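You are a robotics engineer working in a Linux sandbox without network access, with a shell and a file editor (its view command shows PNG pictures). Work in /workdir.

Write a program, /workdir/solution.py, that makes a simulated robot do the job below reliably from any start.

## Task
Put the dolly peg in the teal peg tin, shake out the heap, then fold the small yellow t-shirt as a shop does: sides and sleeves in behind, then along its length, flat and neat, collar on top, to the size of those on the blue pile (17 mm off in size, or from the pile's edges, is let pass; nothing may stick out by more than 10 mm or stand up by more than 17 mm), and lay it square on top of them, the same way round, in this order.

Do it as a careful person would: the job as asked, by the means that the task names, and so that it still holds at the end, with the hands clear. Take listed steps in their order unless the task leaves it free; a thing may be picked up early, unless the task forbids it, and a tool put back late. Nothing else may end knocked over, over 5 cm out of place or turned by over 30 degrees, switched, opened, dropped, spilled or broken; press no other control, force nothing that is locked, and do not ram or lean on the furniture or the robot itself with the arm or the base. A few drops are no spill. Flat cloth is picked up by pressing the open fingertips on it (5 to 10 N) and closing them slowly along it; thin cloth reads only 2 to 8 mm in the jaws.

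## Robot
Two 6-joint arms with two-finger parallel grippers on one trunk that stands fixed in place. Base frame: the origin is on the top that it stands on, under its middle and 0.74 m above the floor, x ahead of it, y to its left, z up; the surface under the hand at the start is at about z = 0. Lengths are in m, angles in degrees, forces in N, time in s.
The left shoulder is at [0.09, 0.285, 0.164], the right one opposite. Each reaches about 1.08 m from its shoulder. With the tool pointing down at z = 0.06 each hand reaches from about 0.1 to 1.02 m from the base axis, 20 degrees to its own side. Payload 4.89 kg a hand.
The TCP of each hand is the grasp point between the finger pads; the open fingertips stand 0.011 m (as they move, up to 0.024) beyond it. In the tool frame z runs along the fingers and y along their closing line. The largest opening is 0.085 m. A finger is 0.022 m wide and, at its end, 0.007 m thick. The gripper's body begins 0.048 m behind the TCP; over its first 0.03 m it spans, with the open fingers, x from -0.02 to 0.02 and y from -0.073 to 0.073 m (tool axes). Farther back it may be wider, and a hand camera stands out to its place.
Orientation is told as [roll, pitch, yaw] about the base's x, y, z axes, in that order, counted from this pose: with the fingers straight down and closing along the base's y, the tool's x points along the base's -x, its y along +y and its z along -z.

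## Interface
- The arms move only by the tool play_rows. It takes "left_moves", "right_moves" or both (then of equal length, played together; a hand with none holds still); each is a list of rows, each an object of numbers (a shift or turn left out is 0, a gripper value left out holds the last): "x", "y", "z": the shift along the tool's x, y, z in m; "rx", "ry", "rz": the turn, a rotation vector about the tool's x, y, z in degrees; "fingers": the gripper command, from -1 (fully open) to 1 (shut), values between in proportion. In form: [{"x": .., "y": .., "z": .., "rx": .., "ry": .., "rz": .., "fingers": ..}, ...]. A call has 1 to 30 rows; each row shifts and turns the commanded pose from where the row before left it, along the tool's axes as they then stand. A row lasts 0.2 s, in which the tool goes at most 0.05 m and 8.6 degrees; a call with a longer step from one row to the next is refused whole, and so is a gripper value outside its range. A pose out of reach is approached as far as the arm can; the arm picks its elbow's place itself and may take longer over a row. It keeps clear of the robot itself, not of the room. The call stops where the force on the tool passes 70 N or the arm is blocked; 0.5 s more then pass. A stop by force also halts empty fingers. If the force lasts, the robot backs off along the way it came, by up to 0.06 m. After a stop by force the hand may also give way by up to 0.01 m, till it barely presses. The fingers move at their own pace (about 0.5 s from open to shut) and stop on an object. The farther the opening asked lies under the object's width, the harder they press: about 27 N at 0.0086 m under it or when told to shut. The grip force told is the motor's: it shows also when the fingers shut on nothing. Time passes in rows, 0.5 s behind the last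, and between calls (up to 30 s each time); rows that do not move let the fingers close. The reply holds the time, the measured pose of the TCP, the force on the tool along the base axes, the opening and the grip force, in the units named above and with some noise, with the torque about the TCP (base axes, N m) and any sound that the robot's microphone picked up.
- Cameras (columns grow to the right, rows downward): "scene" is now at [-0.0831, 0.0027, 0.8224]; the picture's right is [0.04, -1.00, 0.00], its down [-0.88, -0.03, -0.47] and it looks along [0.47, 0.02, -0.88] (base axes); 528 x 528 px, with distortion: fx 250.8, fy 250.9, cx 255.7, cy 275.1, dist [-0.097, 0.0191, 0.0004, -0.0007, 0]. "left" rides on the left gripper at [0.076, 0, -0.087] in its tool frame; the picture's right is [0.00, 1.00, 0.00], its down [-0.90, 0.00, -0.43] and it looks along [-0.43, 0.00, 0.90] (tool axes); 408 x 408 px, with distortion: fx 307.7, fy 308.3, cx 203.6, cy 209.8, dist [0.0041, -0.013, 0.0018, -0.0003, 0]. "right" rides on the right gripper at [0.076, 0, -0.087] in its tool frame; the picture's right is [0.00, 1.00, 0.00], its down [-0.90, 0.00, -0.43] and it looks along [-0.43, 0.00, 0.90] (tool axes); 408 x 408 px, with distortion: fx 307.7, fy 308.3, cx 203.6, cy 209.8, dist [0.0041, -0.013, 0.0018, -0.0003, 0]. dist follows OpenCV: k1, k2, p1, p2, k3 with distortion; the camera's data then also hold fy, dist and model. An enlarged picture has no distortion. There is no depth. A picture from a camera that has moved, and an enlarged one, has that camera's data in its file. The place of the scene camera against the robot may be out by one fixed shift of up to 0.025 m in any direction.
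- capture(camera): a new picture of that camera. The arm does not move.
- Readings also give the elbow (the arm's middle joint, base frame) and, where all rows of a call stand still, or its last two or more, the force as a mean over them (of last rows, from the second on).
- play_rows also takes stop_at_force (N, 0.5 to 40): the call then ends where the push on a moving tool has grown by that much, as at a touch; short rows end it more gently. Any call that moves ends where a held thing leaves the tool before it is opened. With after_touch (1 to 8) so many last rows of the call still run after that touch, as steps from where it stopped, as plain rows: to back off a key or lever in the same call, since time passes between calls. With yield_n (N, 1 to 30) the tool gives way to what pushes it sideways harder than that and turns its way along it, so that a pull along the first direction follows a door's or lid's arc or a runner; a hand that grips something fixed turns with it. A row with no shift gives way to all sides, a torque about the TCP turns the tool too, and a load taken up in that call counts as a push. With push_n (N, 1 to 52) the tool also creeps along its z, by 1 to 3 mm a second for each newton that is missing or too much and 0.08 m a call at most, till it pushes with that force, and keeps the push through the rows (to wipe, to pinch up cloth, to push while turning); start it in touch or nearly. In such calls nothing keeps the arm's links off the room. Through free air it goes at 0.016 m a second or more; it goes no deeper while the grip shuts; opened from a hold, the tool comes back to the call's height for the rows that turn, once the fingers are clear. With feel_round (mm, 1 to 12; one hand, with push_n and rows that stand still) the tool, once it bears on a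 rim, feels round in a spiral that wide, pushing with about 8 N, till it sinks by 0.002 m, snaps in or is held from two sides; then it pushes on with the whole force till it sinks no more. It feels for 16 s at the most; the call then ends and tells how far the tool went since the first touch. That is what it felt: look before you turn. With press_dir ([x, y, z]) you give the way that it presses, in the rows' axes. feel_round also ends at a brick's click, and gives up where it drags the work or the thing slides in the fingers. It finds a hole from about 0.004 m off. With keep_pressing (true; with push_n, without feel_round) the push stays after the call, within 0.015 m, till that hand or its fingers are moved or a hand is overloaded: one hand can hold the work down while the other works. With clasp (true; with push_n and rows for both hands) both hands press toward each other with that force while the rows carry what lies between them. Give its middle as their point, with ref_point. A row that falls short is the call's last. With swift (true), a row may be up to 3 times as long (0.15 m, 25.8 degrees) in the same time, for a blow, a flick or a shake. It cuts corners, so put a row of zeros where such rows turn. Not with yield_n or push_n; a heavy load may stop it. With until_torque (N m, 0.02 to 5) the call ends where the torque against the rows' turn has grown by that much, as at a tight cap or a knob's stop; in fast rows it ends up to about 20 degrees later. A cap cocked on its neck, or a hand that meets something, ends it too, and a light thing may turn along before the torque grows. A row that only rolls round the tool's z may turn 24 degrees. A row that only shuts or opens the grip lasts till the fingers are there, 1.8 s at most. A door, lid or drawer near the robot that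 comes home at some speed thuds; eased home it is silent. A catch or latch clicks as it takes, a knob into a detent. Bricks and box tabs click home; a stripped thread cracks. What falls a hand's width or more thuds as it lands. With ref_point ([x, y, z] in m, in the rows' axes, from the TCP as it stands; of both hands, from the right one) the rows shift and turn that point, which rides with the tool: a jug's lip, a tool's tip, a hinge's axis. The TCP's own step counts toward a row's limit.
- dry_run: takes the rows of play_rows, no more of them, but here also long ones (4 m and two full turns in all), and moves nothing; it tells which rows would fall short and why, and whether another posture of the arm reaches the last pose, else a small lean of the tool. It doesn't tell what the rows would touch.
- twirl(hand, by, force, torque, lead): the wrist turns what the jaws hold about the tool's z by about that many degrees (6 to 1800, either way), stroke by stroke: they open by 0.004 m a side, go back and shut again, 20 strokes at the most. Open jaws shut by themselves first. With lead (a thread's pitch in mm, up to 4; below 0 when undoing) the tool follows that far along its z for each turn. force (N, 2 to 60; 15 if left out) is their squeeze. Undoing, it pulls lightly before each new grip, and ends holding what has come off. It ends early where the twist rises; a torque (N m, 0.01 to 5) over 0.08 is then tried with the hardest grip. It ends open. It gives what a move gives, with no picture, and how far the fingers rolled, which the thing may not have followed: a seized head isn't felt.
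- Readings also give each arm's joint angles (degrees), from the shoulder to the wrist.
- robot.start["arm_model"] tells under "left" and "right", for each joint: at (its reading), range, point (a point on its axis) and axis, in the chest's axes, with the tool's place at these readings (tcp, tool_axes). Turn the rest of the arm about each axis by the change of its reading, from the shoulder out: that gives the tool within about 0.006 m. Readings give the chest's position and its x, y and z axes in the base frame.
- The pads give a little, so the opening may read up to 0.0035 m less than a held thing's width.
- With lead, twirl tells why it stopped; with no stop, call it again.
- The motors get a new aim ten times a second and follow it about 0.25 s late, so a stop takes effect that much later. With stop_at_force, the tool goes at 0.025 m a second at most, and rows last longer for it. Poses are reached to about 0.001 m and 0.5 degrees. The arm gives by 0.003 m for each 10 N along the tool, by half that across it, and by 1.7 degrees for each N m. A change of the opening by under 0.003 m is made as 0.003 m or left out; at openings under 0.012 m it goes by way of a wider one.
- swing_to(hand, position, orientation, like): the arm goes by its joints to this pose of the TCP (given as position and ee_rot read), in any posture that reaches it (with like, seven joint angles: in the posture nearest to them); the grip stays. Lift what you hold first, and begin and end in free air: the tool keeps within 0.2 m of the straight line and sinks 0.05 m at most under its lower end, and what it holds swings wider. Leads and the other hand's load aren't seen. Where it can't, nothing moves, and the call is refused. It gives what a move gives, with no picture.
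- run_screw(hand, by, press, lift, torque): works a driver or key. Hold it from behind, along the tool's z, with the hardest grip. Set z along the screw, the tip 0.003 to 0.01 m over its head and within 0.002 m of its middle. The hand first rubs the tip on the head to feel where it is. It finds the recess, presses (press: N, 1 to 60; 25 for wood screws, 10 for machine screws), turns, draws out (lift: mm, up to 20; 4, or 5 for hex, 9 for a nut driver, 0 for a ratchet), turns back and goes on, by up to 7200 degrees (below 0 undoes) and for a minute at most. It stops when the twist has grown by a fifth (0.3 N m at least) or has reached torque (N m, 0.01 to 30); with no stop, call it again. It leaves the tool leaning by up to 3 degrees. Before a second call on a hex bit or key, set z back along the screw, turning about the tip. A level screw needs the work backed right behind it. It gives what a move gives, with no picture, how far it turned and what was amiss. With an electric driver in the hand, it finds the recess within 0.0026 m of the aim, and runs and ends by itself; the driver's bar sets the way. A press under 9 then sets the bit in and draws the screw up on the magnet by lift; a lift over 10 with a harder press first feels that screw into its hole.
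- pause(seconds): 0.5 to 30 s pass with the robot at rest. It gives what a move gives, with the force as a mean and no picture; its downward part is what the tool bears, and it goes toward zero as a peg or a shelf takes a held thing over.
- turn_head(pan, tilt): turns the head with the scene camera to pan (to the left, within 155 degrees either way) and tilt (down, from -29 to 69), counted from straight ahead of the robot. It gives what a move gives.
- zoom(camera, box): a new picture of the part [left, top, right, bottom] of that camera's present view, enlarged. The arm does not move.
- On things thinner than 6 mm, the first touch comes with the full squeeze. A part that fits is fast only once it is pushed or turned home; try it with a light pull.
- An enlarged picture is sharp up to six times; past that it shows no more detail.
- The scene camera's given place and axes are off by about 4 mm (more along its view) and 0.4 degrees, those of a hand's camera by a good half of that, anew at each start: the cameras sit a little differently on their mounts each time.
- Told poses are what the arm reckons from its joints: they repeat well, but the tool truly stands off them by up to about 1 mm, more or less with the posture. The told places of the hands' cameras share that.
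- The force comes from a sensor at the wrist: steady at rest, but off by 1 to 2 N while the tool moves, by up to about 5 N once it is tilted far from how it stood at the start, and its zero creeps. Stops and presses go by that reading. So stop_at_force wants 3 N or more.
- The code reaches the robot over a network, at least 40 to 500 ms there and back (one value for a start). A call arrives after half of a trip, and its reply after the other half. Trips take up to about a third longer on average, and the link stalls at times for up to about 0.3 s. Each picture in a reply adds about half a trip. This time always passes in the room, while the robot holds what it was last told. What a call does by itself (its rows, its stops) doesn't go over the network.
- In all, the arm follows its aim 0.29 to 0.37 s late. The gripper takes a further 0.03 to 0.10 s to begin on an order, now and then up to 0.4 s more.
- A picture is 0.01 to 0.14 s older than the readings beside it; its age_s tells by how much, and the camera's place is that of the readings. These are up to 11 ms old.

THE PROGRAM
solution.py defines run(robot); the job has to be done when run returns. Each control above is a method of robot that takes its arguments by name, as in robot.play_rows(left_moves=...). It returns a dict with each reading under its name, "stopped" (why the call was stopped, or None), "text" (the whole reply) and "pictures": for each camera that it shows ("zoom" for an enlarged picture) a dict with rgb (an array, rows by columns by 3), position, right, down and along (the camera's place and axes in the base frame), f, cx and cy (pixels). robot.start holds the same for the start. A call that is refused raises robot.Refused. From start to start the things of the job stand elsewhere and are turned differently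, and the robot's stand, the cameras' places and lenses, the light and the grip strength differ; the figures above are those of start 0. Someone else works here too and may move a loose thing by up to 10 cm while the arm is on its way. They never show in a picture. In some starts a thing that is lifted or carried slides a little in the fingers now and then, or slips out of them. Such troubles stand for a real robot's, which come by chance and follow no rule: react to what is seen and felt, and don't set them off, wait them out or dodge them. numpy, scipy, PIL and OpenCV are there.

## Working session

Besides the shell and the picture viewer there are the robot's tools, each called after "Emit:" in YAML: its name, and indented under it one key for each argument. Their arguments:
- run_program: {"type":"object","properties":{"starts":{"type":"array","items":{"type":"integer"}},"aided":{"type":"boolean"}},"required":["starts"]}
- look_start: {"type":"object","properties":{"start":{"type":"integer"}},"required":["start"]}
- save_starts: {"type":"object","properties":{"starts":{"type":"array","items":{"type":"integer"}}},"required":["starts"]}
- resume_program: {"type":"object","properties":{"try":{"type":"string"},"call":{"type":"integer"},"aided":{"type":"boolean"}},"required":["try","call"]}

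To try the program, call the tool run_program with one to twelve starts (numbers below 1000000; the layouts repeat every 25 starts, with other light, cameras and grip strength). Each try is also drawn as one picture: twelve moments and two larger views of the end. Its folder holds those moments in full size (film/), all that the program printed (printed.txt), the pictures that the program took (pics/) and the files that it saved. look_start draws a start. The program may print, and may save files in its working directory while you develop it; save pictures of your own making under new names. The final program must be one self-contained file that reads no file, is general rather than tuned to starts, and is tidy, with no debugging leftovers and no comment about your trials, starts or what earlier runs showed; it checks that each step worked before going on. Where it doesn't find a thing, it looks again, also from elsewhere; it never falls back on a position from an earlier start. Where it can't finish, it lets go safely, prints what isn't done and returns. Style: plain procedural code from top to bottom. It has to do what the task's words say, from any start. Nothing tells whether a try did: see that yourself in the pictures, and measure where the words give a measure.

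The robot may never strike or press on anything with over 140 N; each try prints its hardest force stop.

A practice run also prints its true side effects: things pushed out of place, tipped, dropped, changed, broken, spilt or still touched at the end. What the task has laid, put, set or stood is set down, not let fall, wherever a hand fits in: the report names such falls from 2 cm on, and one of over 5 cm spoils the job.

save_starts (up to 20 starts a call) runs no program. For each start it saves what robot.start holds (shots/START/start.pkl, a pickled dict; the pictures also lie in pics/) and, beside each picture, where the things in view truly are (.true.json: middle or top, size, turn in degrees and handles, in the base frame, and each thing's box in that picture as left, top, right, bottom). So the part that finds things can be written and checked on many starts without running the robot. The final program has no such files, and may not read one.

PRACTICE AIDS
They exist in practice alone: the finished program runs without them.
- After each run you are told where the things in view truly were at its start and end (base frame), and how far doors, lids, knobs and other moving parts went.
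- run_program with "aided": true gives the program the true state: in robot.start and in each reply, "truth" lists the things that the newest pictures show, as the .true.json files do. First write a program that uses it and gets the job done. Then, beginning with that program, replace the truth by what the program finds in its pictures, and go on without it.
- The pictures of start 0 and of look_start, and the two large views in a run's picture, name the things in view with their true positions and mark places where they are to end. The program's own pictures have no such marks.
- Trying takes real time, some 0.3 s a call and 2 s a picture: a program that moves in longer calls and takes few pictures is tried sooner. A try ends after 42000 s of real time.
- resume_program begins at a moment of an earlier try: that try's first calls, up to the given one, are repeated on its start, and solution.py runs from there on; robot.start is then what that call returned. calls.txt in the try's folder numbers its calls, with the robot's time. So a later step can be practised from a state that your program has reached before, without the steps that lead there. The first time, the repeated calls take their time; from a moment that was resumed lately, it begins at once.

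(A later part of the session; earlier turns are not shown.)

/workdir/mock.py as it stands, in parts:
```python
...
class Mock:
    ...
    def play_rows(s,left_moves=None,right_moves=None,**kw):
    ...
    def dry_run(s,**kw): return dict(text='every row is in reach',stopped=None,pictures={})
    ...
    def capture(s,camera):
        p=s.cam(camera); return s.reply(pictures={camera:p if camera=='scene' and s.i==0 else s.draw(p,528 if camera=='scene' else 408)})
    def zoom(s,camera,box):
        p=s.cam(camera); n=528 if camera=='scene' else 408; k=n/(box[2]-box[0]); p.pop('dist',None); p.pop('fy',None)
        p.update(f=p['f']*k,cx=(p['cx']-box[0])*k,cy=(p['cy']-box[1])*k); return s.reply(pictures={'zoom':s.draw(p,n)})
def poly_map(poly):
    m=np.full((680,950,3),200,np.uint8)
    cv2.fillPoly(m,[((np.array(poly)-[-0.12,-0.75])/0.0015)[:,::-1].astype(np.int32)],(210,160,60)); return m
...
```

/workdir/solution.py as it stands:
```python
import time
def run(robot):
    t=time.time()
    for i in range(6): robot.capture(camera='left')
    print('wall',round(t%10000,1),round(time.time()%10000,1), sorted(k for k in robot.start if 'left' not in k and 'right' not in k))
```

View /workdir/runs/010_start2/film.png

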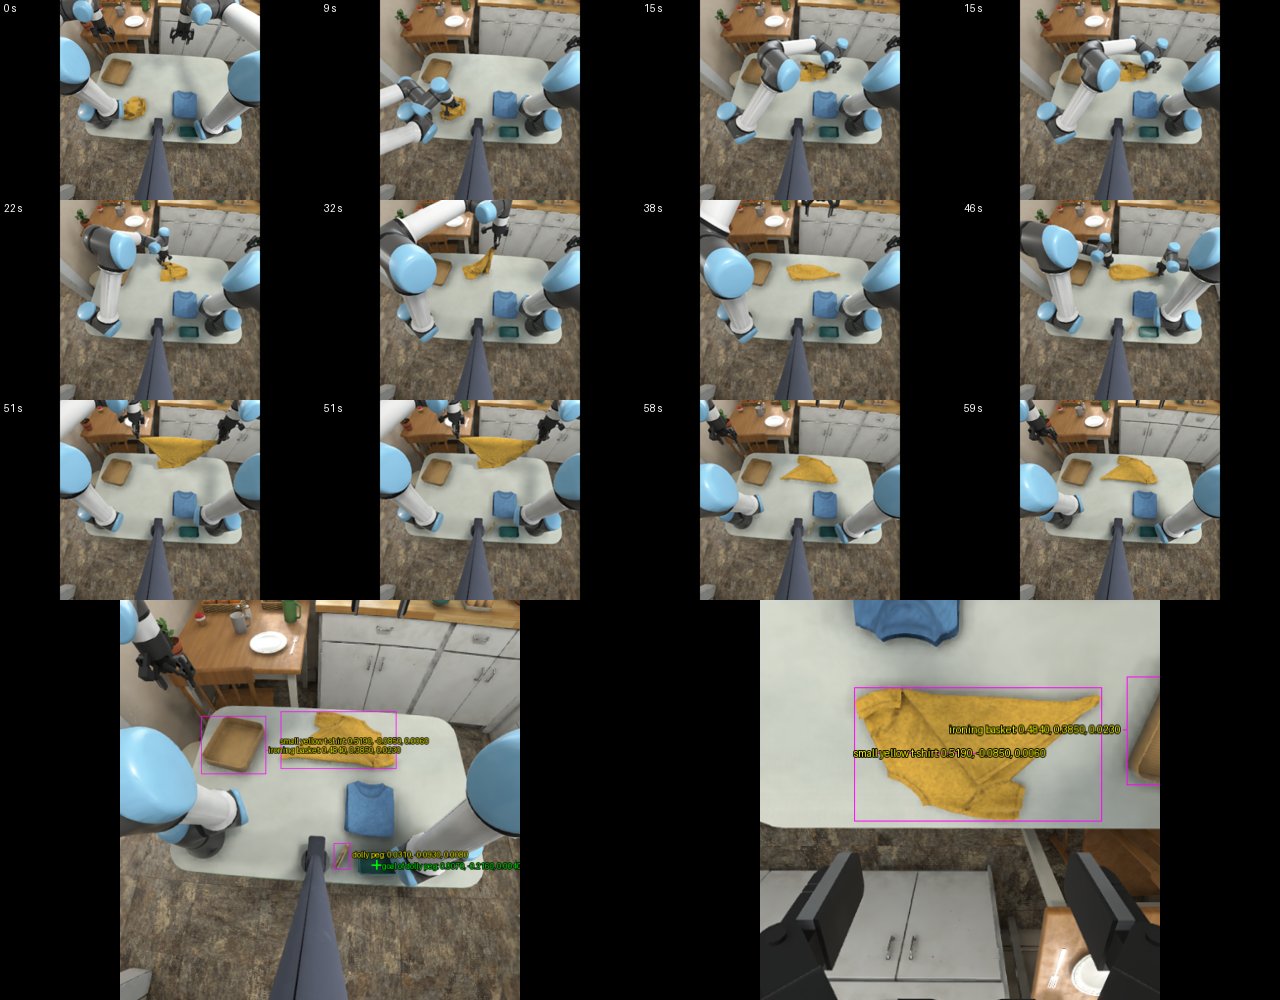

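```bash
cd /workdir && mkdir -p old && cp core.py e.py dev.py fit.py old/ && cat > p1_motion.py <<'E'
import numpy as np
import cv2
from scipy import ndimage, spatial
from scipy.spatial.transform import Rotation

HANDS = ('left', 'right')
SIDE = {'left': 1, 'right': -1}
OTHER = {'left': 'right', 'right': 'left'}
OPEN = 0.085
TIP = 0.023         # from the TCP to the ends of the nearly shut fingers
WRIST = 0.265       # from the fingertips to the wrist
NOW = {'reply': None, 'aim': {}}


class Trouble(Exception):
    """A step did not go as planned."""


# ---------------------------------------------------------------- plane geometry

def unit(v):
    return np.asarray(v, float) / max(np.linalg.norm(v), 1e-9)


def heading(degrees):
    return np.array([np.cos(np.radians(degrees)), np.sin(np.radians(degrees))])


def bearing(v):
    return float(np.degrees(np.arctan2(v[1], v[0])))


def wrapped(degrees):
    return (degrees + 180) % 360 - 180


def frame_of(pose):
    """A pose is (x, y, direction of the collar). Rows: across the shirt (u) and down its length (v)."""
    return np.array([heading(pose[2] - 90), -heading(pose[2])])


def on_table(pose, uv):
    return np.asarray(pose[:2]) + np.asarray(uv, float) @ frame_of(pose)


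def on_shirt(pose, xy):
    return (np.asarray(xy, float) - pose[:2]) @ frame_of(pose).T


# ---------------------------------------------------------------- moving the hands

def stance(xy, z, yaw, width, lean=(0.0, 0.0)):
    """Place of the fingertips, yaw, lean (degrees, toward where the fingers point) and opening."""
    return np.array([xy[0], xy[1], z, yaw, lean[0], lean[1], width], float)


def varied(s, xy=None, z=None, yaw=None, width=None, lean=None):
    return stance(s[:2] if xy is None else xy, s[2] if z is None else z, s[3] if yaw is None else yaw,
                  s[6] if width is None else width, s[4:6] if lean is None else lean)


def tool_axes(s):
    turn = Rotation.from_rotvec([s[5], -s[4], 0], degrees=True) * Rotation.from_euler('z', s[3], degrees=True)
    return turn.as_matrix() * [-1, 1, -1]


def heard(reply):
    if 'left_position' in reply:
        NOW['reply'] = reply
    return reply


def opening(hand):
    return NOW['reply'][hand + '_grip_width']


def standing(hand):
    """The hand's stance now; the orientation last asked for is kept where the reading agrees with it."""
    axes = Rotation.from_euler('xyz', NOW['reply'][hand + '_ee_rot'], degrees=True).as_matrix() * [-1, 1, -1]
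    lean = np.degrees(np.arccos(np.clip(-axes[2, 2], -1, 1))) * unit(axes[:2, 2])
    yaw = bearing(-(Rotation.from_rotvec([-lean[1], lean[0], 0], degrees=True).as_matrix() @ axes)[:2, 0])
    tip = np.array(NOW['reply'][hand + '_position']) + TIP * axes[:, 2]
    s, aim = stance(tip, tip[2], yaw, opening(hand), lean), NOW['aim'].get(hand)
    if aim is not None:
        s[6] = aim[6]
        if not NOW['reply'].get('stopped') and abs(wrapped(aim[3] - yaw)) + np.linalg.norm(aim[4:6] - lean) < 2:
            s[3:6] = aim[3:6]
    return s


def arm_heading(hand, s):
    wrist = s[:2] - WRIST * tool_axes(s)[:2, 2] - [0.06, 0.42 * SIDE[hand]]
    return bearing(wrist) + SIDE[hand] * np.degrees(np.arcsin(min(0.127 / np.linalg.norm(wrist), 1)))


def wrist_roll(hand, s):
    return wrapped(s[3] - arm_heading(hand, s))


def easy_yaw(hand, xy, yaw):
    """That yaw or its opposite, whichever rolls the wrist less."""
    return yaw if abs(wrist_roll(hand, stance(xy, 0, yaw, 0))) <= 90 else yaw + 180


def fingers(width):
    return float(np.clip(1 - 2 * width / OPEN, -1, 1))


def row_between(a, b):
    before, after = tool_axes(a), tool_axes(b)
    shift = before.T @ (b[:3] - a[:3] - TIP * (after[:, 2] - before[:, 2]))
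    return np.r_[shift, Rotation.from_matrix(before.T @ after).as_rotvec(degrees=True)]


def rows_along(ways, step, turn):
    """Rows that take the hands through their stances in time with each other."""
    rows = {hand: [] for hand in ways}
    last = {hand: standing(hand) for hand in ways}
    for index in range(max(len(way) for way in ways.values())):
        legs, count = {}, 1
        for hand, way in ways.items():
            a, b = last[hand].copy(), way[min(index, len(way) - 1)].copy()
            a[3], b[3] = (arm_heading(hand, s) + wrist_roll(hand, s) for s in (a, b))
            parts = np.array([row_between(a + (b - a) * k / 4, a + (b - a) * (k + 1) / 4) for k in range(4)])
            size = max(np.linalg.norm(parts[:, :3], axis=1).max() / step, np.linalg.norm(parts[:, 3:], axis=1).max() / turn)
            count = max(count, int(np.ceil(4 * size)))
            legs[hand], last[hand] = (a, b), b
        for hand, (a, b) in legs.items():
            for k in range(count):
                row = row_between(a + (b - a) * k / count, a + (b - a) * (k + 1) / count)
                rows[hand].append(dict(zip(('x', 'y', 'z', 'rx', 'ry', 'rz'), np.round(row, 6).tolist())))
            if abs(b[6] - a[6]) > 0.0005:
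                rows[hand][-count]['fingers'] = fingers(b[6])
    return rows


def play(robot, rows, **options):
    reply = heard(robot.play_rows(**{hand + '_moves': r for hand, r in rows.items()}, **options))
    trace(reply, rows)
    return reply


def move(robot, ways, step=0.048, turn=8.2, **options):
    """Takes the hands along their ways and makes sure that they arrived."""
    rows = rows_along(ways, step, turn)
    total = len(next(iter(rows.values())))
    for first in range(0, total, 30):
        reply = play(robot, {hand: r[first:first + 30] for hand, r in rows.items()}, **options)
        if reply['stopped'] or 'out of reach' in reply['text']:
            for hand in ways:
                NOW['aim'].pop(hand, None)
            if 'stop_at_force' in options and 'as was asked' in (reply['stopped'] or ''):
                return
            raise Trouble(reply['stopped'] or 'a pose was out of reach')
    for hand, way in ways.items():
        NOW['aim'][hand] = way[-1].copy()
        if np.linalg.norm(standing(hand)[:3] - way[-1][:3]) > 0.02:
            raise Trouble('the %s hand did not get where it was sent' % hand)


def in_reach(robot, ways):
    rows = rows_along(ways, 0.3, 60)
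    text = robot.dry_run(**{hand + '_moves': r for hand, r in rows.items()})['text']
    say('   dry:', text[:300].replace('\n', ' '))
    return 'every row is in reach' in text


def over(hand, goal, clear=0.08):
    """A way through free air: up, across and down to the goal."""
    start = standing(hand)
    return [varied(start, z=max(start[2], clear)), varied(goal, z=max(goal[2], clear)), goal]


def parked(hand):
    return stance((0.42, 0.48 * SIDE[hand]), 0.25, 0, OPEN)


def travel(robot, goals, clear=0.08):
    """Brings hands to their goals; one that has no goal gets out of the way."""
    move(robot, {hand: over(hand, goals.get(hand, parked(hand)), clear) for hand in HANDS})
E
cat > p2_sight.py <<'E'


# ---------------------------------------------------------------- seeing

CELL = 0.0015
MAP_ORIGIN = np.array([-0.12, -0.75])
MAP_SHAPE = (680, 950)


def project(pic, points):
    d = np.asarray(points, np.float32) - np.asarray(pic['position'], np.float32)
    depth = np.maximum(d @ np.asarray(pic['along'], np.float32), 1e-3)
    x, y = d @ np.asarray(pic['right'], np.float32) / depth, d @ np.asarray(pic['down'], np.float32) / depth
    if pic.get('dist') is not None:
        k1, k2, p1, p2, k3 = map(float, pic['dist'])
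        r2 = np.minimum(x * x + y * y, 2.5)
        s = 1 + r2 * (k1 + r2 * (k2 + r2 * k3))
        x, y = x * s + 2 * p1 * x * y + p2 * (r2 + 2 * x * x), y * s + p1 * (r2 + 2 * y * y) + 2 * p2 * x * y
    return np.stack([pic['cx'] + pic['f'] * x, pic['cy'] + pic.get('fy', pic['f']) * y], -1).astype(np.float32)


def to_cell(xy):
    return (np.asarray(xy, float) - MAP_ORIGIN) / CELL


def to_xy(cell):
    return MAP_ORIGIN + CELL * np.asarray(cell, float)


def value_at(image, xy):
    cells = np.clip(np.round(to_cell(xy)).astype(int), 0, np.array(MAP_SHAPE) - 1)
    return image[cells[..., 0], cells[..., 1]]


def top_view(pic, z=0.003):
    """The picture redrawn as a map of the plane at that height."""
    xy = to_xy(np.stack(np.mgrid[0:MAP_SHAPE[0]:5, 0:MAP_SHAPE[1]:5] + 2.0, -1))
    uv = project(pic, np.concatenate([xy, np.full_like(xy[..., :1], z)], -1))
    uv = cv2.resize(uv, MAP_SHAPE[::-1], interpolation=cv2.INTER_LINEAR)
    return cv2.remap(np.ascontiguousarray(pic['rgb']), uv[..., 0], uv[..., 1], cv2.INTER_LINEAR)


def table_white(view):
    px = view[::4, ::4].reshape(-1, 3).astype(np.float32)
    px = px[px.min(1) > 0.72 * px.max(1)]
    px = px[px.sum(1) > 0.6 * np.percentile(px.sum(1), 95)]
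    return np.median(px, 0)


def ratios(view, white=None):
    """Blue to green, green to red and brightness, all 1 on the bare table."""
    white = table_white(view) if white is None else white
    c = (cv2.GaussianBlur(view.astype(np.float32), (0, 0), 0.7) + 3) / (white + 3)
    return c[..., 2] / c[..., 1], c[..., 1] / c[..., 0], c[..., 1]


def largest(mask):
    labels, count = ndimage.label(mask)
    return labels == 1 + np.argmax(np.bincount(labels.ravel())[1:]) if count else mask


def grown(mask, cells):
    return cv2.dilate(mask.astype(np.uint8), cv2.getStructuringElement(cv2.MORPH_ELLIPSE, (2 * cells + 1,) * 2)) > 0


def area(mask):
    return mask.sum() * CELL ** 2


def shirt_mask(view):
    bg, gr, light = ratios(view)
    core = (bg < 0.58) & (gr > 0.66) & (gr < 1.05) & (light > 0.3)
    core[int(to_cell((0.8, 0))[0]):] = False
    core = largest(ndimage.binary_opening(core, iterations=2))
    return ndimage.binary_fill_holes(ndimage.binary_propagation(core, mask=core | (bg < 0.68) & grown(core, 3)))


def outline(mask):
    contours, _ = cv2.findContours(mask.astype(np.uint8), cv2.RETR_EXTERNAL, cv2.CHAIN_APPROX_NONE)
    return to_xy(max(contours, key=cv2.contourArea)[:, 0, ::-1])


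def rim(points, step=0.003):
    """Evenly spaced points of a closed line, with their outward normals."""
    closed = np.vstack([points, points[:1]])
    run = np.r_[0, np.cumsum(np.linalg.norm(np.diff(closed, axis=0), axis=1))]
    p = np.stack([np.interp(np.arange(0, run[-1], step), run, closed[:, k]) for k in (0, 1)], 1)
    if np.sum(p[:, 0] * np.roll(p[:, 1], -1) - p[:, 1] * np.roll(p[:, 0], -1)) < 0:
        p = p[::-1]
    t = np.roll(p, -2, 0) - np.roll(p, 2, 0)
    t /= np.maximum(np.linalg.norm(t, axis=1, keepdims=True), 1e-9)
    return p, np.stack([t[:, 1], -t[:, 0]], 1)


def mirrored(half):
    half = np.array(half, float)
    return np.vstack([half, half[::-1] * [-1, 1]])


def settle_pose(shape, edge, pose):
    """Draws the shape's outline onto the seen one; gives the pose and how well each of its points lies."""
    (q, m), (p, n) = shape, edge
    tree = spatial.cKDTree(np.c_[p, 0.02 * n])
    pose = np.array(pose, float)
    for reach in (0.015, 0.01, 0.007, 0.005, 0.005):
        x, normal = on_table(pose, q), m @ frame_of(pose)
        gap, j = tree.query(np.c_[x, 0.02 * normal])
        weight = np.exp(-0.25 * (gap / (reach + 0.003)) ** 2) * (gap < 3 * reach + 0.005)
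        arm = x - x.mean(0)
        a = np.c_[normal, arm[:, 0] * normal[:, 1] - arm[:, 1] * normal[:, 0]] * weight[:, None]
        b = np.sum((p[j] - x) * normal, 1) * weight
        dx, dy, turn = np.linalg.solve(a.T @ a + np.diag([0.1, 0.1, 0.002]), a.T @ b)
        arm = pose[:2] - x.mean(0)
        pose += [dx - turn * arm[1], dy + turn * arm[0], np.degrees(turn)]
    gap, _ = tree.query(np.c_[on_table(pose, q), 0.02 * m @ frame_of(pose)])
    return pose, np.exp(-0.5 * (gap / 0.009) ** 2)


def find_pose(shape, edge, worth):
    """Best lie of the shape on the seen outline, which may show only a part of it."""
    (q, m), (p, n) = shape, edge
    found = []
    for angle in range(0, 360, 6):
        frame = frame_of((0, 0, angle))
        i, j = np.nonzero((m[::2] @ frame) @ n[::2].T > 0.93)
        cells = np.round((p[::2][j] - (q[::2] @ frame)[i] - p.mean(0)) / 0.008).astype(int) + 100
        votes = np.bincount(np.clip(cells, 0, 199) @ [200, 1], worth[::2][i], 40000).reshape(200, 200)
        votes = cv2.GaussianBlur(votes.astype(np.float32), (0, 0), 1.0)
        best = np.unravel_index(np.argmax(votes), votes.shape)
        found.append((votes[best], np.r_[p.mean(0) + (np.array(best) - 100) * 0.008, angle]))
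    fits = [settle_pose(shape, edge, pose) for _, pose in sorted(found, key=lambda f: -f[0])[:12]]
    return max(fits, key=lambda fit: fit[1] @ worth)


def inward_from(mask, tip, reach=0.035):
    points = to_xy(np.argwhere(mask))
    return unit(points[np.linalg.norm(points - tip, axis=1) < reach].mean(0) - tip)


def viewpoint(xy, height, slant=0.0):
    """Stance whose camera, at that height, sees the place clear of the fingers, slanting away from the robot."""
    s = stance((0, 0), 0, 0, OPEN, (slant - 15.0, 0))
    s[:3] = [xy[0] - height * np.tan(np.radians(slant)), xy[1], height] - tool_axes(s) @ [0.076, 0, -0.087 - TIP]
    return s


def picture(robot, camera):
    pic = heard(robot.capture(camera=camera))['pictures'][camera]
    tr()
    return pic


def close_up(robot, camera, pic, point, size):
    """Enlarged picture of a square of that size round the point."""
    middle = project(pic, point)
    half = min(0.5 * size * pic['f'] / np.linalg.norm(np.asarray(point) - pic['position']), len(pic['rgb']) / 2)
    middle = np.clip(middle, half, len(pic['rgb']) - half)
    box = [int(v) for v in np.r_[middle - half, middle + half]]
    return heard(robot.zoom(camera=camera, box=box))['pictures']['zoom']
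E
cat > p4_cloth.py <<'E'


# ---------------------------------------------------------------- handling cloth

LENGTH = 0.428          # of the shirt, from the tips of the collar to the hem
HALF_BODY = 0.153
HALF_SHIRT = [(0.012, 0.012), (0.033, 0.008), (0.052, 0.0), (0.064, 0.013), (0.133, 0.045), (0.19, 0.08),
              (0.243, 0.12), (0.19, 0.195), (HALF_BODY, 0.183), (HALF_BODY, LENGTH)]
SHIRT = rim(mirrored(HALF_SHIRT))
FOLDED_WIDTH, FOLDED_LENGTH = 0.189, 0.229
PILE_TOP = 0.042


def holds(hand):
    return opening(hand) > 0.0012


def check_hold(*hands):
    if not all(holds(hand) for hand in hands):
        raise Trouble('the cloth is not in the fingers')


def pinch(robot, grips, others=None, thickness=0.002):
    """Presses the open fingertips on the cloth and closes them along it.

    A grip is a stance and a direction: the finger on that side stays on the stance's place and the other one
    comes to it, so that the cloth on that side is not pulled along."""
    goals, slides = dict(others or {}), {}
    for hand, (s, still) in grips.items():
        line = tool_axes(s)[:2, 1]
        slides[hand] = 0.5 * s[6] * np.round(line @ still)
        goals[hand] = varied(s, s[:2] - slides[hand] * line, s[2] + thickness + 0.004)
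    travel(robot, goals)
    rows = {}
    for hand, (s, _) in grips.items():
        miss = tool_axes(s).T @ np.r_[(goals[hand] - standing(hand))[:2], -0.004]
        slide = {'y': float(slides[hand] / 4)}
        rows[hand] = [dict(zip('xyz', miss.tolist())), {'z': 0.0}, {'z': 0.0}, slide]
        rows[hand] += [dict(slide, fingers=fingers(s[6] * part)) for part in (0.75, 0.5, 0.25)] + [{'fingers': 1.0}]
    play(robot, rows, push_n=6)
    for hand, (s, _) in grips.items():
        NOW['aim'][hand] = varied(s, width=0)
    check_hold(*grips)


def release(last, onward, width=0.03):
    """Opens, and strokes the end that was held out flat toward its edge."""
    opened = varied(last, width=width)
    stroked = varied(opened, opened[:2] + 0.045 * onward, lean=last[4:6] - onward * (onward @ last[4:6]))
    return [opened, stroked, varied(stroked, z=last[2] + 0.04)]


def corner_grip(hand, mask, tip):
    inward = inward_from(mask, tip)
    spot = tip + 0.018 * inward
    return stance(spot, 0, easy_yaw(hand, spot, bearing(inward)), 0.04), np.zeros(2)


def survey(robot, others=None, middle=(0.47, 0.0)):
    """Picture of the work place from above, with the shirt's mask."""
    travel(robot, {'left': viewpoint(middle, 0.63, 18), **(others or {})})
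    pic = picture(robot, 'left')
    view = top_view(pic)
    return pic, view, shirt_mask(view)


def hoist(robot, spot):
    """Takes the top of the heap, shakes it and trails it out over the free part of the table; gives where it ends."""
    for z in (0.072, 0.057, 0.042, 0.027):
        grip = stance(spot, z, 0, 0.04)
        travel(robot, {'left': grip}, 0.14)
        play(robot, {'left': [{'fingers': 1.0}]})
        NOW['aim']['left'][6] = 0
        if holds('left'):
            break
    check_hold('left')
    end = stance((0.52, -0.25), 0.012, 0, 0)
    move(robot, {'left': [stance(spot + [0.03, 0], 0.26, 0, 0), stance((0.5, 0.16), 0.39, 0, 0), end, varied(end, width=0.05)]})
    return end[:2]


def spread_by_corners(robot, mask, corner):
    """Hangs the shirt from a corner, takes the end that hangs lowest as well and lays it out between both hands."""
    pinch(robot, {'right': corner_grip('right', mask, corner)})
    start = standing('right')
    held = stance((0.51, -0.5), 0.05, 90, 0)
    move(robot, {'right': [varied(start, z=0.22, xy=(start[:2] + [0.5, 0.03]) / 2), stance((0.5, 0.03), 0.53, 90, 0, (10, 10)), held]})
    check_hold('right')
    _, view, mask = survey(robot, {'right': held}, (0.5, -0.05))
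    edge = outline(mask)
    grip = corner_grip('left', mask, edge[np.argmax(np.linalg.norm(edge - held[:2], axis=1))])
    keep('trail', view, [grip[0]])
    pinch(robot, {'left': grip}, {'right': held})

    def pair(x, z, span, width=0.0):
        return {hand: stance((x, -0.07 + SIDE[hand] * span / 2), z, -90 * SIDE[hand], width) for hand in HANDS}

    span = np.linalg.norm(standing('left')[:2] - held[:2]) - 0.02
    move(robot, {hand: [s] for hand, s in pair(0.66, 0.3, span).items()})
    move(robot, {hand: [s] for hand, s in pair(0.66, 0.3, 0.56).items()}, step=0.005, stop_at_force=3)
    check_hold(*HANDS)
    span = standing('left')[1] - standing('right')[1] - 0.012
    move(robot, {hand: [pair(0.69, 0.28, span)[hand], pair(0.41, 0.012, span)[hand], pair(0.41, 0.012, span, 0.05)[hand]] for hand in HANDS})


def lay_by_shoulders(robot, shoulders, target):
    """Lifts the shirt by its shoulders, shakes it and draws it out flat at the target pose.

    Shoulders: for each hand the place on the edge and the direction into the cloth."""
    span = np.linalg.norm(shoulders['left'][0] - shoulders['right'][0])
    line = bearing(shoulders['left'][0] - shoulders['right'][0])
    across, down = frame_of(target)
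    first = bearing(across) + (line - bearing(across) + 60) % 360 - 60
    middle = (shoulders['left'][0] + shoulders['right'][0]) / 2
    v = np.interp(VAR['ug'], *np.array(HALF_SHIRT[2:7]).T) + VAR['inset']
    end = on_table(target, (0, v))
    airy = np.array([0.47, -0.03])

    def pair(centre, z, line, lean=(0, 0)):
        return {hand: stance(centre + SIDE[hand] * span / 2 * heading(line), z, line + twist[hand], 0, lean) for hand in HANDS}

    options = []
    for option in ((0, 180) if VAR['across'] else (90, -90)):
        twist = dict.fromkeys(HANDS, option)
        route = [pair(middle, 0, first), pair(end, 0, bearing(across), 35 * down), pair(end + 0.4 * down, 0, bearing(across), 35 * down)]
        options.append((option, {hand: np.abs(np.unwrap([wrist_roll(hand, s[hand]) for s in route[::-1]], period=360)).max() for hand in HANDS}))
    for hand in HANDS:
        roll = lambda o: [wrapped(bearing(across) + o - arm_heading(hand, route[1][hand])) + d for d in (0, first - bearing(across) + arm_heading(hand, route[1][hand]) - arm_heading(hand, route[0][hand]), arm_heading(hand, route[1][hand]) - arm_heading(hand, route[2][hand]))]
        twist[hand] = min((o for o, _ in options), key=lambda o: np.abs(roll(o)).max())
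    grips = {}
    for hand, (spot, inward) in shoulders.items():
        still = inward if VAR['across'] else -SIDE[hand] * heading(line)
        grips[hand] = varied(pair(middle, 0, first)[hand], spot + VAR['inset'] * inward, width=VAR['w']), still
    span = np.linalg.norm(grips['left'][0][:2] - grips['right'][0][:2])
    pinch(robot, grips)
    middle = (grips['left'][0][:2] + grips['right'][0][:2]) / 2
    hang = LENGTH - v
    turning = np.linspace(first, bearing(across), 2 + int(abs(first - bearing(across)) // 35))
    route = [pair(middle, 0.05, first), pair((middle + airy) / 2, 0.3, first)]
    route += [pair(airy, hang + 0.05, angle) for angle in turning[1:]]
    move(robot, {hand: [s[hand] for s in route] for hand in HANDS})
    check_hold(*HANDS)
    snap(robot, 'hang')
    route = [pair(end + (hang + 0.04) * down, hang + 0.03, bearing(across), 35 * down),
             pair(end + 0.03 * down, 0.03, bearing(across), 35 * down), pair(end, 0.03, bearing(across), 35 * down),
             pair(end, 0.012, bearing(across), 35 * down)]
    move(robot, {hand: [s[hand] for s in route] + release(route[-1][hand], -down) for hand in HANDS})


def turn_over(start, end, inward, lean):
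    """Carries a pinched edge over its fold in a low arc, and lets it go."""
    radius = np.linalg.norm(end[:2] - start[:2]) / 2
    way = []
    for t in np.linspace(0, 1, 7)[1:]:
        xy = start[:2] + (end[:2] - start[:2]) * (1 - np.cos(np.pi * t)) / 2
        z = start[2] + (end[2] - start[2]) * t + VAR['arc'] * radius * np.sin(np.pi * t)
        way.append(varied(start, xy, z, width=0, lean=start[4:6] - lean * t * inward))
    return way + release(way[-1], inward)


def fold_side(robot, pose, side, line, spots):
    """Folds a side with its sleeve in along a line, given as u at the shirt's top and at its hem."""
    across, down = frame_of(pose)
    grips, ends = {}, {}
    for hand, (u, v) in spots.items():
        spot = on_table(pose, (u, v))
        yaw = easy_yaw(hand, spot, bearing(across))
        if VAR['side_across']:
            yaw = bearing(down) + (0 if hand == 'left' else 180)
        grips[hand] = stance(spot, 0, yaw, VAR['w']), -side * across if VAR['side_across'] else -down
        ends[hand] = on_table(pose, (2 * np.interp(v, (0, LENGTH), line) - u + side * 0.003, v))
    pinch(robot, grips)
    ways = {hand: turn_over(grips[hand][0], stance(ends[hand], 0.012, 0, 0), -side * across, 30) for hand in HANDS}
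    move(robot, {hand: way[:6] for hand, way in ways.items()}, step=0.03)
    snap(robot, 'side')
    move(robot, {hand: way[6:] for hand, way in ways.items()}, step=0.03)


def end_grips(robot, pose, u, v, width, still, tilt=0.0):
    """Grips side by side at an end of the folded strip, with the wrists leaning apart as far as they must."""
    across, down = frame_of(pose)
    for leans in ((12, 12), (15, 25), (25, 30)):
        grips = {}
        for hand, lean in zip(HANDS, leans):
            s = stance(on_table(pose, (SIDE[hand] * u, v)), 0.011 * np.sin(np.radians(lean)),
                       bearing(-SIDE[hand] * across), width, -SIDE[hand] * lean * across + tilt * still)
            grips[hand] = s, still
        if abs(wrist_roll('left', grips['left'][0])) > 168:
            grips['left'][0][3] += 180
        if in_reach(robot, {hand: over(hand, grips[hand][0]) for hand in HANDS}):
            return grips
    raise Trouble('the hands cannot get at the end of the folded shirt')


def fold_hem_up(robot, pose, hem):
    across, down = frame_of(pose)
    inset = VAR['hem_w'] + 0.004
    grips = end_grips(robot, pose, 0.07, hem - inset, VAR['hem_w'], -down)
    pinch(robot, grips, thickness=0.005)
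    end = 2 * FOLDED_LENGTH - (hem - inset) + 0.006
    ways = {hand: turn_over(grips[hand][0], stance(on_table(pose, (SIDE[hand] * 0.07, end)), 0.02, 0, 0), -down, 30) for hand in HANDS}
    move(robot, {hand: way[:6] for hand, way in ways.items()}, step=0.04)
    snap(robot, 'hem')
    move(robot, {hand: way[6:] for hand, way in ways.items()}, step=0.03)


def lay_on_pile(robot, pose, pile):
    """Lifts the folded shirt by its open end and lays it on the pile, which turns its front up."""
    u, v = 0.073, VAR['top_v']
    grips = end_grips(robot, pose, u, v, v - 0.01, frame_of(pose)[1], 6)
    pinch(robot, grips, thickness=0.008)
    hang = FOLDED_LENGTH - v
    across, down = frame_of(pile)

    def pair(centre, z, line, pitch, splay):
        along = heading(line)
        return {hand: stance(centre + SIDE[hand] * u * along, z, line + grips[hand][0][3] - first, 0,
                             pitch * heading(line + 90) - splay[hand] * along) for hand in HANDS}

    first, last = bearing(frame_of(pose)[0]), bearing(-across)
    splay = {hand: -grips[hand][0][4:6] @ heading(first) for hand in HANDS}
    middle = on_table(pose, (0, v))
    high = PILE_TOP + hang + 0.03
    route = [pair(on_table(pose, (0, v + 0.03)), 0.09, first, 0, splay), pair(on_table(pose, (0, v + 0.14)), high, first, 0, splay)]
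    route += [pair(np.array([0.42, -0.06]), high, (first + last) / 2, 10, splay), pair(on_table(pile, (0, 0)), high, last, 30, {'left': 14, 'right': 0})]
    move(robot, {hand: [s[hand] for s in route] for hand in HANDS})
    check_hold(*HANDS)
    snap(robot, 'carry')
    need = np.clip((-0.225 - on_table(pile, (u, FOLDED_LENGTH))[1]) / WRIST, 0, 0.5)
    inward = {'left': max(14, np.degrees(need) + 4), 'right': np.degrees(need)}
    route = [pair(on_table(pile, (0, FOLDED_LENGTH - 0.015)), high - 0.012, last, 45, inward),
             pair(on_table(pile, (0, FOLDED_LENGTH - 0.02)), high - 0.035, last, 45, inward)]
    move(robot, {hand: [s[hand] for s in route] for hand in HANDS}, step=0.03)
    snap(robot, 'touch')
    route = [pair(on_table(pile, (0, v + 0.015)), PILE_TOP + 0.035, last, 40, {'left': 12, 'right': 0}),
             pair(on_table(pile, (0, v)), PILE_TOP + 0.016, last, 40, {'left': 12, 'right': 0})]
    move(robot, {hand: [s[hand] for s in route] for hand in HANDS}, step=0.03)
    snap(robot, 'laid')
    move(robot, {hand: [varied(route[-1][hand], width=0.03), varied(route[-1][hand], route[-1][hand][:2] - 0.05 * down, width=0.03),
                        varied(route[-1][hand], route[-1][hand][:2] - 0.07 * down, PILE_TOP + 0.08, width=0.03)] for hand in HANDS}, step=0.03)
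E
cat > dev.py <<'E'


import time, traceback
LOG = open("log.txt", "w")
VAR = {}
def say(*a):
    print(*a, file=LOG, flush=True)
def start_id(robot):
    T = {0: (0.5716, 0.3984), 1: (0.6022, 0.3664), 2: (0.5525, 0.3899), 3: (0.5689, 0.2973), 4: (0.5522, 0.4323), 5: (0.4442, 0.4156), 6: (0.453, 0.4144), 7: (0.4917, 0.3953), 8: (0.623, 0.4898), 9: (0.5048, 0.3463), 10: (0.4682, 0.3079), 11: (0.4797, 0.2914)}
    p = robot.start['left_position']
    return min(T, key=lambda k: abs(T[k][0] - p[0]) + abs(T[k][1] - p[1]))
def truth(word):
    return [t for t in NOW['reply'].get('truth', []) if word in t['name']]
def tr():
    for t in truth('yellow'):
        say('   TRUTH', {k: v for k, v in t.items() if k not in ('name', 'box')})
def trace(r, hands):
    say('  t=%.1f' % r['time_s'], *['%s %s %s w=%.4f F=%s' % (h[0], r[h + '_position'], [round(a) for a in r[h + '_ee_rot']], r[h + '_grip_width'], r[h + '_ft_force']) for h in hands], (r['stopped'] or '')[:200],
        *[l[:300] for l in r['text'].split('\n') if not l.startswith(('time_s', 'left_', 'right_', 'chest', 'head pan', 'left joints', 'right joints', 'stopped'))])
COUNT = [0]
def keep(name, img, marks=(), pose=None, good=None):
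    im = np.ascontiguousarray(img[..., ::-1])
    for p in marks:
        cv2.circle(im, tuple(int(v) for v in to_cell(p[:2])[::-1]), 4, (0, 0, 255), 1)
    COUNT[0] += 1
    say('KEEP', COUNT[0], name)
    if pose is not None:
        for p, g in list(zip(on_table(pose, SHIRT[0]), np.ones(len(SHIRT[0])) if good is None else good))[::3]:
            i, j = np.clip(np.round(to_cell(p)).astype(int), 0, 678); im[i, j] = (0, int(200 * g), int(255 * (1 - g)))
    cv2.imwrite('v%02d_%s.png' % (COUNT[0], name), im[::-1, ::-1])
def snap(robot, name):
    a, b = standing('left'), standing('right')
    p = (a[:3] + b[:3]) / 2 - [0, 0, 0.1 if a[2] > 0.2 else 0]
    z = close_up(robot, 'scene', robot.start['pictures']['scene'], p, 0.6 if name == 'hang' else 0.45)
    COUNT[0] += 1
    cv2.imwrite('s%02d_%s.png' % (COUNT[0], name), z['rgb'][..., ::-1])
E
cat > ghost.py <<'E'


def holds(hand): return True
def snap(robot, name): pass
def run(robot):
    heard(robot.start)
    k = start_id(robot)
    VAR.update(ug=(0.10, 0.133, 0.16)[k % 3], across=k % 2, inset=0.02, w=0.03, arc=0.7, side_across=k % 2, hem_w=0.03, top_v=0.055)
    target = np.array([(0.42, 0.21, 105), (0.37, 0.2, 120), (0.4, 0.21, 112)][k % 3])
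    pile = np.array([(0.33, -0.245, -5), (0.325, -0.18, 8), (0.335, -0.21, 0), (0.325, -0.245, 8)][k % 4])
    def sh(pose, swap):
        u = VAR['ug']
        return {h: (on_table(pose, (SIDE[h] * swap * u, 0.045)), frame_of(pose)[1]) for h in HANDS}
    steps = [('diag', lambda: lay_by_shoulders(robot, sh(np.array([0.625, -0.22, -45]), -1), target)),
             ('swap', lambda: lay_by_shoulders(robot, sh(target, -1), target)),
             ('near', lambda: fold_side(robot, target, -1, (-0.0945, -0.0945), {'left': (-0.21, 0.125), 'right': (-0.135, 0.39)})),
             ('far', lambda: fold_side(robot, target, 1, (0.0945, 0.0945), {'left': (0.21, 0.125), 'right': (0.135, 0.39)})),
             ('hem', lambda: fold_hem_up(robot, target, LENGTH)),
             ('pile', lambda: lay_on_pile(robot, target, pile))]
    for name, step in steps:
        try:
            survey(robot)
            say('==', name); step()
        except (Trouble, robot.Refused) as e:
            say('FAILED', name, e); print('FAILED', name, str(e)[:100])
E
cat > mk.sh <<'E'
#!/bin/bash
cat p1_motion.py p2_sight.py p4_cloth.py dev.py "$@" > solution.py; python3 -m py_compile solution.py; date
E
./mk.sh ghost.py
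cat > tmp/t.py <<'E'
import sys,os; sys.path.insert(0,'/workdir'); os.chdir('/workdir')
from mock import *
import solution
solution.keep=lambda *a,**k:None
maps=[poly_map([(0.5,-0.27),(0.45,0.05),(0.6,0.02)])]
for k in range(6):
    solution.NOW['aim']={}
    m=Mock(k,maps); solution.run(m); print(k,m.t,m.bad)
E
python3 tmp/t.py; cut -c1-200 log.txt | tail -50
```

```text
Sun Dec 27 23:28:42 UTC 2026
!! 10.6 ARMS [ 0.57 -0.    0.45] [ 0.37 -0.06  0.45]
!! 13.8 ARMS [0.52 0.23 0.07] [0.32 0.18 0.08]
!! 19.8 ARMS [0.51 0.22 0.13] [0.33 0.14 0.11]
!! 24.0 ARMS [0.33 0.11 0.13] [0.54 0.13 0.11]
!! 28.4 ARMS [0.34 0.12 0.02] [0.53 0.17 0.03]
!! 30.8 ARMS [0.55 0.02 0.45] [ 0.39 -0.08  0.45]
!! 37.6 ARMS [ 0.57 -0.    0.45] [ 0.37 -0.06  0.45]
!! 38.8 ARMS [0.52 0.23 0.07] [0.32 0.18 0.08]
!! 44.8 ARMS [0.51 0.22 0.13] [0.33 0.14 0.11]
!! 86.8 J6 left [0.507 0.173 0.039] (np.float64(0.3714201666881249), np.float64(1.0085079542221187))
!! 90.4 J6 left [0.505 0.181 0.041] (np.float64(0.38656170522576944), np.float64(-1.282365642852208))
0 117.20000000000002 11
!! 22.6 ARMS [0.28 0.09 0.03] [0.51 0.22 0.03]
!! 29.2 ARMS [0.29 0.08 0.03] [0.52 0.21 0.03]
!! 29.2 J6 right [0.518 0.21  0.025] (np.float64(0.6763425693672143), np.float64(44.62708821405585))
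!! 31.6 J6 right [0.572 0.062 0.368] (np.float64(0.7410665931051879), np.float64(32.865867248039294))
!! 31.6 ARMS [ 0.32 -0.01  0.35] [0.56 0.09 0.35]
1 121.00000000000003 5
!! 22.6 ARMS [0.26 0.08 0.03] [0.59 0.21 0.03]
!! 27.2 ARMS [0.28 0.09 0.03] [0.57 0.21 0.02]
!! 29.6 ARMS [ 0.3  -0.    0.32] [0.6  0.12 0.32]
2 115.20000000000003 3
!! 9.2 ARMS [ 0.57 -0.01  0.45] [ 0.37 -0.06  0.45]
!! 12.4 ARMS [0.52 0.23 0.08] [0.32 0.18 0.07]
!! 18.4 ARMS [0.51 0.22 0.13] [0.33 0.14 0.11]
!! 22.6 ARMS [0.34 0.14 0.03] [0.53 0.19 0.03]
!! 28.8 ARMS [0.34 0.12 0.03] [0.53 0.17 0.03]
!! 31.2 ARMS [0.55 0.02 0.45] [ 0.39 -0.08  0.45]
!! 38.0 ARMS [ 0.57 -0.    0.45] [ 0.37 -0.06  0.45]
!! 39.2 ARMS [0.52 0.23 0.08] [0.32 0.18 0.08]
!! 39.2 J6 left [0.522 0.214 0.034] (np.float64(0.34957082692912617), np.float64(0.5427622062013621))
!! 45.2 ARMS [0.5  0.21 0.15] [0.33 0.12 0.12]
!! 90.2 J6 left [0.507 0.173 0.04 ] (np.float64(0.3713454382161272), np.float64(0.9481731090580622))
!! 93.8 J6 left [0.505 0.181 0.041] (np.float64(0.38696341051854777), np.float64(-1.3225230612671957))
3 121.0 12
!! 22.6 ARMS [0.27 0.07 0.03] [0.53 0.22 0.03]
!! 27.2 ARMS [0.29 0.08 0.03] [0.52 0.21 0.02]
!! 29.6 ARMS [ 0.32 -0.01  0.35] [0.56 0.09 0.35]
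4 114.20000000000002 3
!! 22.6 ARMS [0.27 0.1  0.03] [0.57 0.22 0.03]
!! 29.0 ARMS [0.28 0.09 0.03] [0.57 0.21 0.02]
!! 31.4 ARMS [ 0.3  -0.    0.32] [0.6  0.12 0.32]
!! 31.4 J6 right [0.596 0.12  0.323] (np.float64(0.7641571652655771), np.float64(35.568407893626706))
5 120.80000000000004 4
  t=109.8 l [0.1446, -0.1485, 0.2265] [-47, -18, -87] w=0.0030 F=[0, 0, 0] r [0.1319, -0.2957, 0.2262] [46, 14, 91] w=0.0030 F=[0, 0, 0]  
  t=112.2 l [0.2963, -0.1641, 0.0748] [-41, -11, -91] w=0.0030 F=[0, 0, 0] r [0.2838, -0.3142, 0.0759] [40, 0, 85] w=0.0030 F=[0, 0, 0]  
  t=114.2 l [0.3665, -0.1706, 0.139] [-41, -11, -91] w=0.0300 F=[0, 0, 0] r [0.3532, -0.32, 0.1398] [40, 0, 85] w=0.0300 F=[0, 0, 0]  
  t=3.4 l [0.3457, -0.0, 0.5471] [0, -3, 0] w=0.0850 F=[0, 0, 0] r [0.42, -0.48, 0.2732] [0, 0, 0] w=0.0850 F=[0, 0, 0]  
   TRUTH {'centre': [0.165, 0.209, 0.033], 'corners': [[0.072, 0.27, 0.01], [0.149, 0.099, 0.008], [0.251, 0.136, 0.028], [0.184, 0.298, 0.007]], 'top_z': 0.111, 'own_corners': [[0.097, 0.209, 0.001],
== diag
  t=7.2 l [0.7028, -0.0715, 0.029] [0, 0, 45] w=0.0300 F=[0, 0, 0] r [0.4761, -0.2978, 0.0289] [0, 0, 45] w=0.0300 F=[0, 0, 0]  
  t=9.6 l [0.6922, -0.0609, 0.025] [0, 0, 45] w=0.0030 F=[0, 0, 0] r [0.466, -0.2872, 0.025] [0, 0, 45] w=0.0030 F=[0, 0, 0]  
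  t=12.8 l [0.6184, 0.0299, 0.4194] [0, 0, 22] w=0.0030 F=[0, 0, 0] r [0.3223, -0.0899, 0.4196] [0, 0, 22] w=0.0030 F=[0, 0, 0]  
  t=18.6 l [0.562, 0.2361, 0.075] [0, 0, 22] w=0.0300 F=[0, 0, 0] r [0.2648, 0.1162, 0.0751] [0, 0, 22] w=0.0300 F=[0, 0, 0]  
  t=22.6 l [0.3458, -0.0, 0.5471] [0, -3, 0] w=0.0850 F=[0, 0, 0] r [0.4204, -0.48, 0.2728] [0, 0, 0] w=0.0850 F=[0, 0, 0]  
   TRUTH {'centre': [0.165, 0.209, 0.033], 'corners': [[0.072, 0.27, 0.01], [0.149, 0.099, 0.008], [0.251, 0.136, 0.028], [0.184, 0.298, 0.007]], 'top_z': 0.111, 'own_corners': [[0.097, 0.209, 0.001],
== swap
  t=29.0 l [0.2703, 0.1037, 0.029] [0, 0, 22] w=0.0300 F=[0, 0, 0] r [0.5667, 0.2235, 0.0287] [0, 0, -158] w=0.0300 F=[0, 0, 0]  
  t=31.4 l [0.276, 0.0898, 0.025] [0, 0, 22] w=0.0030 F=[0, 0, 0] r [0.5727, 0.2097, 0.0247] [0, 0, -158] w=0.0030 F=[0, 0, 0]  
  t=38.2 l [0.581, 0.0795, 0.4194] [0, 0, -135] w=0.0030 F=[0, 0, 0] r [0.3598, -0.1395, 0.4198] [0, 0, 45] w=0.0030 F=[0, 0, 0]  
  t=39.6 l [0.6184, 0.0299, 0.4194] [0, 0, -158] w=0.0030 F=[0, 0, 0] r [0.3224, -0.0899, 0.4199] [0, 0, 22] w=0.0030 F=[0, 0, 0]  
  t=45.4 l [0.562, 0.236, 0.075] [0, 0, -158] w=0.0300 F=[0, 0, 0] r [0.2648, 0.1161, 0.0751] [0, 0, 22] w=0.0300 F=[0, 0, 0]  
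  t=50.6 l [0.3458, 0.0, 0.5471] [0, -3, 0] w=0.0850 F=[0, 0, 0] r [0.4204, -0.48, 0.2727] [0, 0, 0] w=0.0850 F=[0, 0, 0]  
   TRUTH {'centre': [0.165, 0.209, 0.033], 'corners': [[0.072, 0.27, 0.01], [0.149, 0.099, 0.008], [0.251, 0.136, 0.028], [0.184, 0.298, 0.007]], 'top_z': 0.111, 'own_corners': [[0.097, 0.209, 0.001],
== near
  t=54.8 l [0.2382, 0.0098, 0.029] [0, 0, -68] w=0.0300 F=[0, 0, 0] r [0.4066, -0.2078, 0.029] [0, 0, 112] w=0.0300 F=[0, 0, 0]  
  t=57.2 l [0.2521, 0.0155, 0.025] [0, 0, -68] w=0.0030 F=[0, 0, 0] r [0.421, -0.2021, 0.025] [0, 0, 112] w=0.0030 F=[0, 0, 0]  
  t=60.6 l [0.4742, 0.1051, 0.032] [-30, 0, -68] w=0.0030 F=[0, 0, 0] r [0.5039, -0.1687, 0.0318] [30, 0, 112] w=0.0030 F=[0, 0, 0]  
  t=62.8 l [0.5052, 0.1177, 0.075] [0, 0, -68] w=0.0300 F=[0, 0, 0] r [0.5351, -0.1561, 0.0749] [0, 0, 112] w=0.0300 F=[0, 0, 0]  
  t=66.8 l [0.3458, 0.0, 0.5471] [0, -3, 0] w=0.0850 F=[0, 0, 0] r [0.4204, -0.48, 0.2732] [0, 0, 0] w=0.0850 F=[0, 0, 0]  
   TRUTH {'centre': [0.165, 0.209, 0.033], 'corners': [[0.072, 0.27, 0.01], [0.149, 0.099, 0.008], [0.251, 0.136, 0.028], [0.184, 0.298, 0.007]], 'top_z': 0.111, 'own_corners': [[0.097, 0.209, 0.001],
== far
  t=71.0 l [0.6554, 0.1784, 0.029] [0, 0, -68] w=0.0300 F=[0, 0, 0] r [0.6848, -0.0954, 0.0285] [0, 0, 112] w=0.0300 F=[0, 0, 0]  
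  t=73.4 l [0.6416, 0.1728, 0.025] [0, 0, -68] w=0.0030 F=[0, 0, 0] r [0.6713, -0.101, 0.0246] [0, 0, 112] w=0.0030 F=[0, 0, 0]  
  t=76.8 l [0.4194, 0.083, 0.0319] [30, 0, -68] w=0.0030 F=[0, 0, 0] r [0.5883, -0.1346, 0.032] [-30, 0, 112] w=0.0030 F=[0, 0, 0]  
  t=79.0 l [0.3884, 0.0705, 0.075] [0, 0, -68] w=0.0300 F=[0, 0, 0] r [0.5574, -0.1471, 0.0751] [0, 0, 112] w=0.0300 F=[0, 0, 0]  
  t=83.0 l [0.3458, 0.0, 0.5471] [0, -3, 0] w=0.0850 F=[0, 0, 0] r [0.4204, -0.48, 0.2732] [0, 0, 0] w=0.0850 F=[0, 0, 0]  
   TRUTH {'centre': [0.165, 0.209, 0.033], 'corners': [[0.072, 0.27, 0.01], [0.149, 0.099, 0.008], [0.251, 0.136, 0.028], [0.184, 0.298, 0.007]], 'top_z': 0.111, 'own_corners': [[0.097, 0.209, 0.001],
== hem
   dry: every row is in reach
  t=88.4 l [0.6225, -0.1412, 0.0338] [0, -12, -158] w=0.0300 F=[0, 0, 0] r [0.4835, -0.1972, 0.0337] [0, -12, 22] w=0.0300 F=[0, 0, 0]  
  t=90.8 l [0.617, -0.1273, 0.0298] [0, -12, -158] w=0.0030 F=[0, 0, 0] r [0.4782, -0.1833, 0.0297] [0, -12, 22] w=0.0030 F=[0, 0, 0]  
  t=94.4 l [0.4911, 0.1836, 0.0394] [30, -11, -161] w=0.0030 F=[0, 0, 0] r [0.3529, 0.1277, 0.0397] [-30, -11, 25] w=0.0030 F=[0, 0, 0]  
  t=96.6 l [0.4787, 0.2149, 0.0825] [0, -12, -158] w=0.0300 F=[0, 0, 0] r [0.3401, 0.1588, 0.0825] [0, -12, 22] w=0.0300 F=[0, 0, 0]  
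  t=101.8 l [0.3457, -0.0, 0.5471] [0, -3, 0] w=0.0850 F=[0, 0, 0] r [0.4204, -0.48, 0.2729] [0, 0, 0] w=0.0850 F=[0, 0, 0]  
   TRUTH {'centre': [0.165, 0.209, 0.033], 'corners': [[0.072, 0.27, 0.01], [0.149, 0.099, 0.008], [0.251, 0.136, 0.028], [0.184, 0.298, 0.007]], 'top_z': 0.111, 'own_corners': [[0.097, 0.209, 0.001],
== pile
   dry: every row is in reach
  t=107.2 l [0.4832, 0.211, 0.0366] [6, -12, -159] w=0.0450 F=[0, 0, 0] r [0.3391, 0.1529, 0.0368] [-6, -12, 23] w=0.0450 F=[0, 0, 0]  
  t=109.6 l [0.4918, 0.1903, 0.035] [6, -12, -159] w=0.0030 F=[0, 0, 0] r [0.3476, 0.1321, 0.0351] [-6, -12, 23] w=0.0030 F=[0, 0, 0]  
  t=113.8 l [0.3254, -0.1008, 0.2652] [-31, -13, -78] w=0.0030 F=[0, 0, 0] r [0.347, -0.2507, 0.2659] [30, 0, 98] w=0.0030 F=[0, 0, 0]  
  t=116.4 l [0.1229, -0.1287, 0.2264] [-46, -15, -76] w=0.0030 F=[0, 0, 0] r [0.1435, -0.2746, 0.2271] [46, 11, 103] w=0.0030 F=[0, 0, 0]  
  t=118.8 l [0.2743, -0.1089, 0.0752] [-41, -11, -78] w=0.0030 F=[0, 0, 0] r [0.2951, -0.2579, 0.0753] [40, 0, 98] w=0.0030 F=[0, 0, 0]  
  t=120.8 l [0.3436, -0.0993, 0.1391] [-41, -11, -78] w=0.0300 F=[0, 0, 0] r [0.3648, -0.2481, 0.1395] [40, 0, 98] w=0.0300 F=[0, 0, 0]  
```

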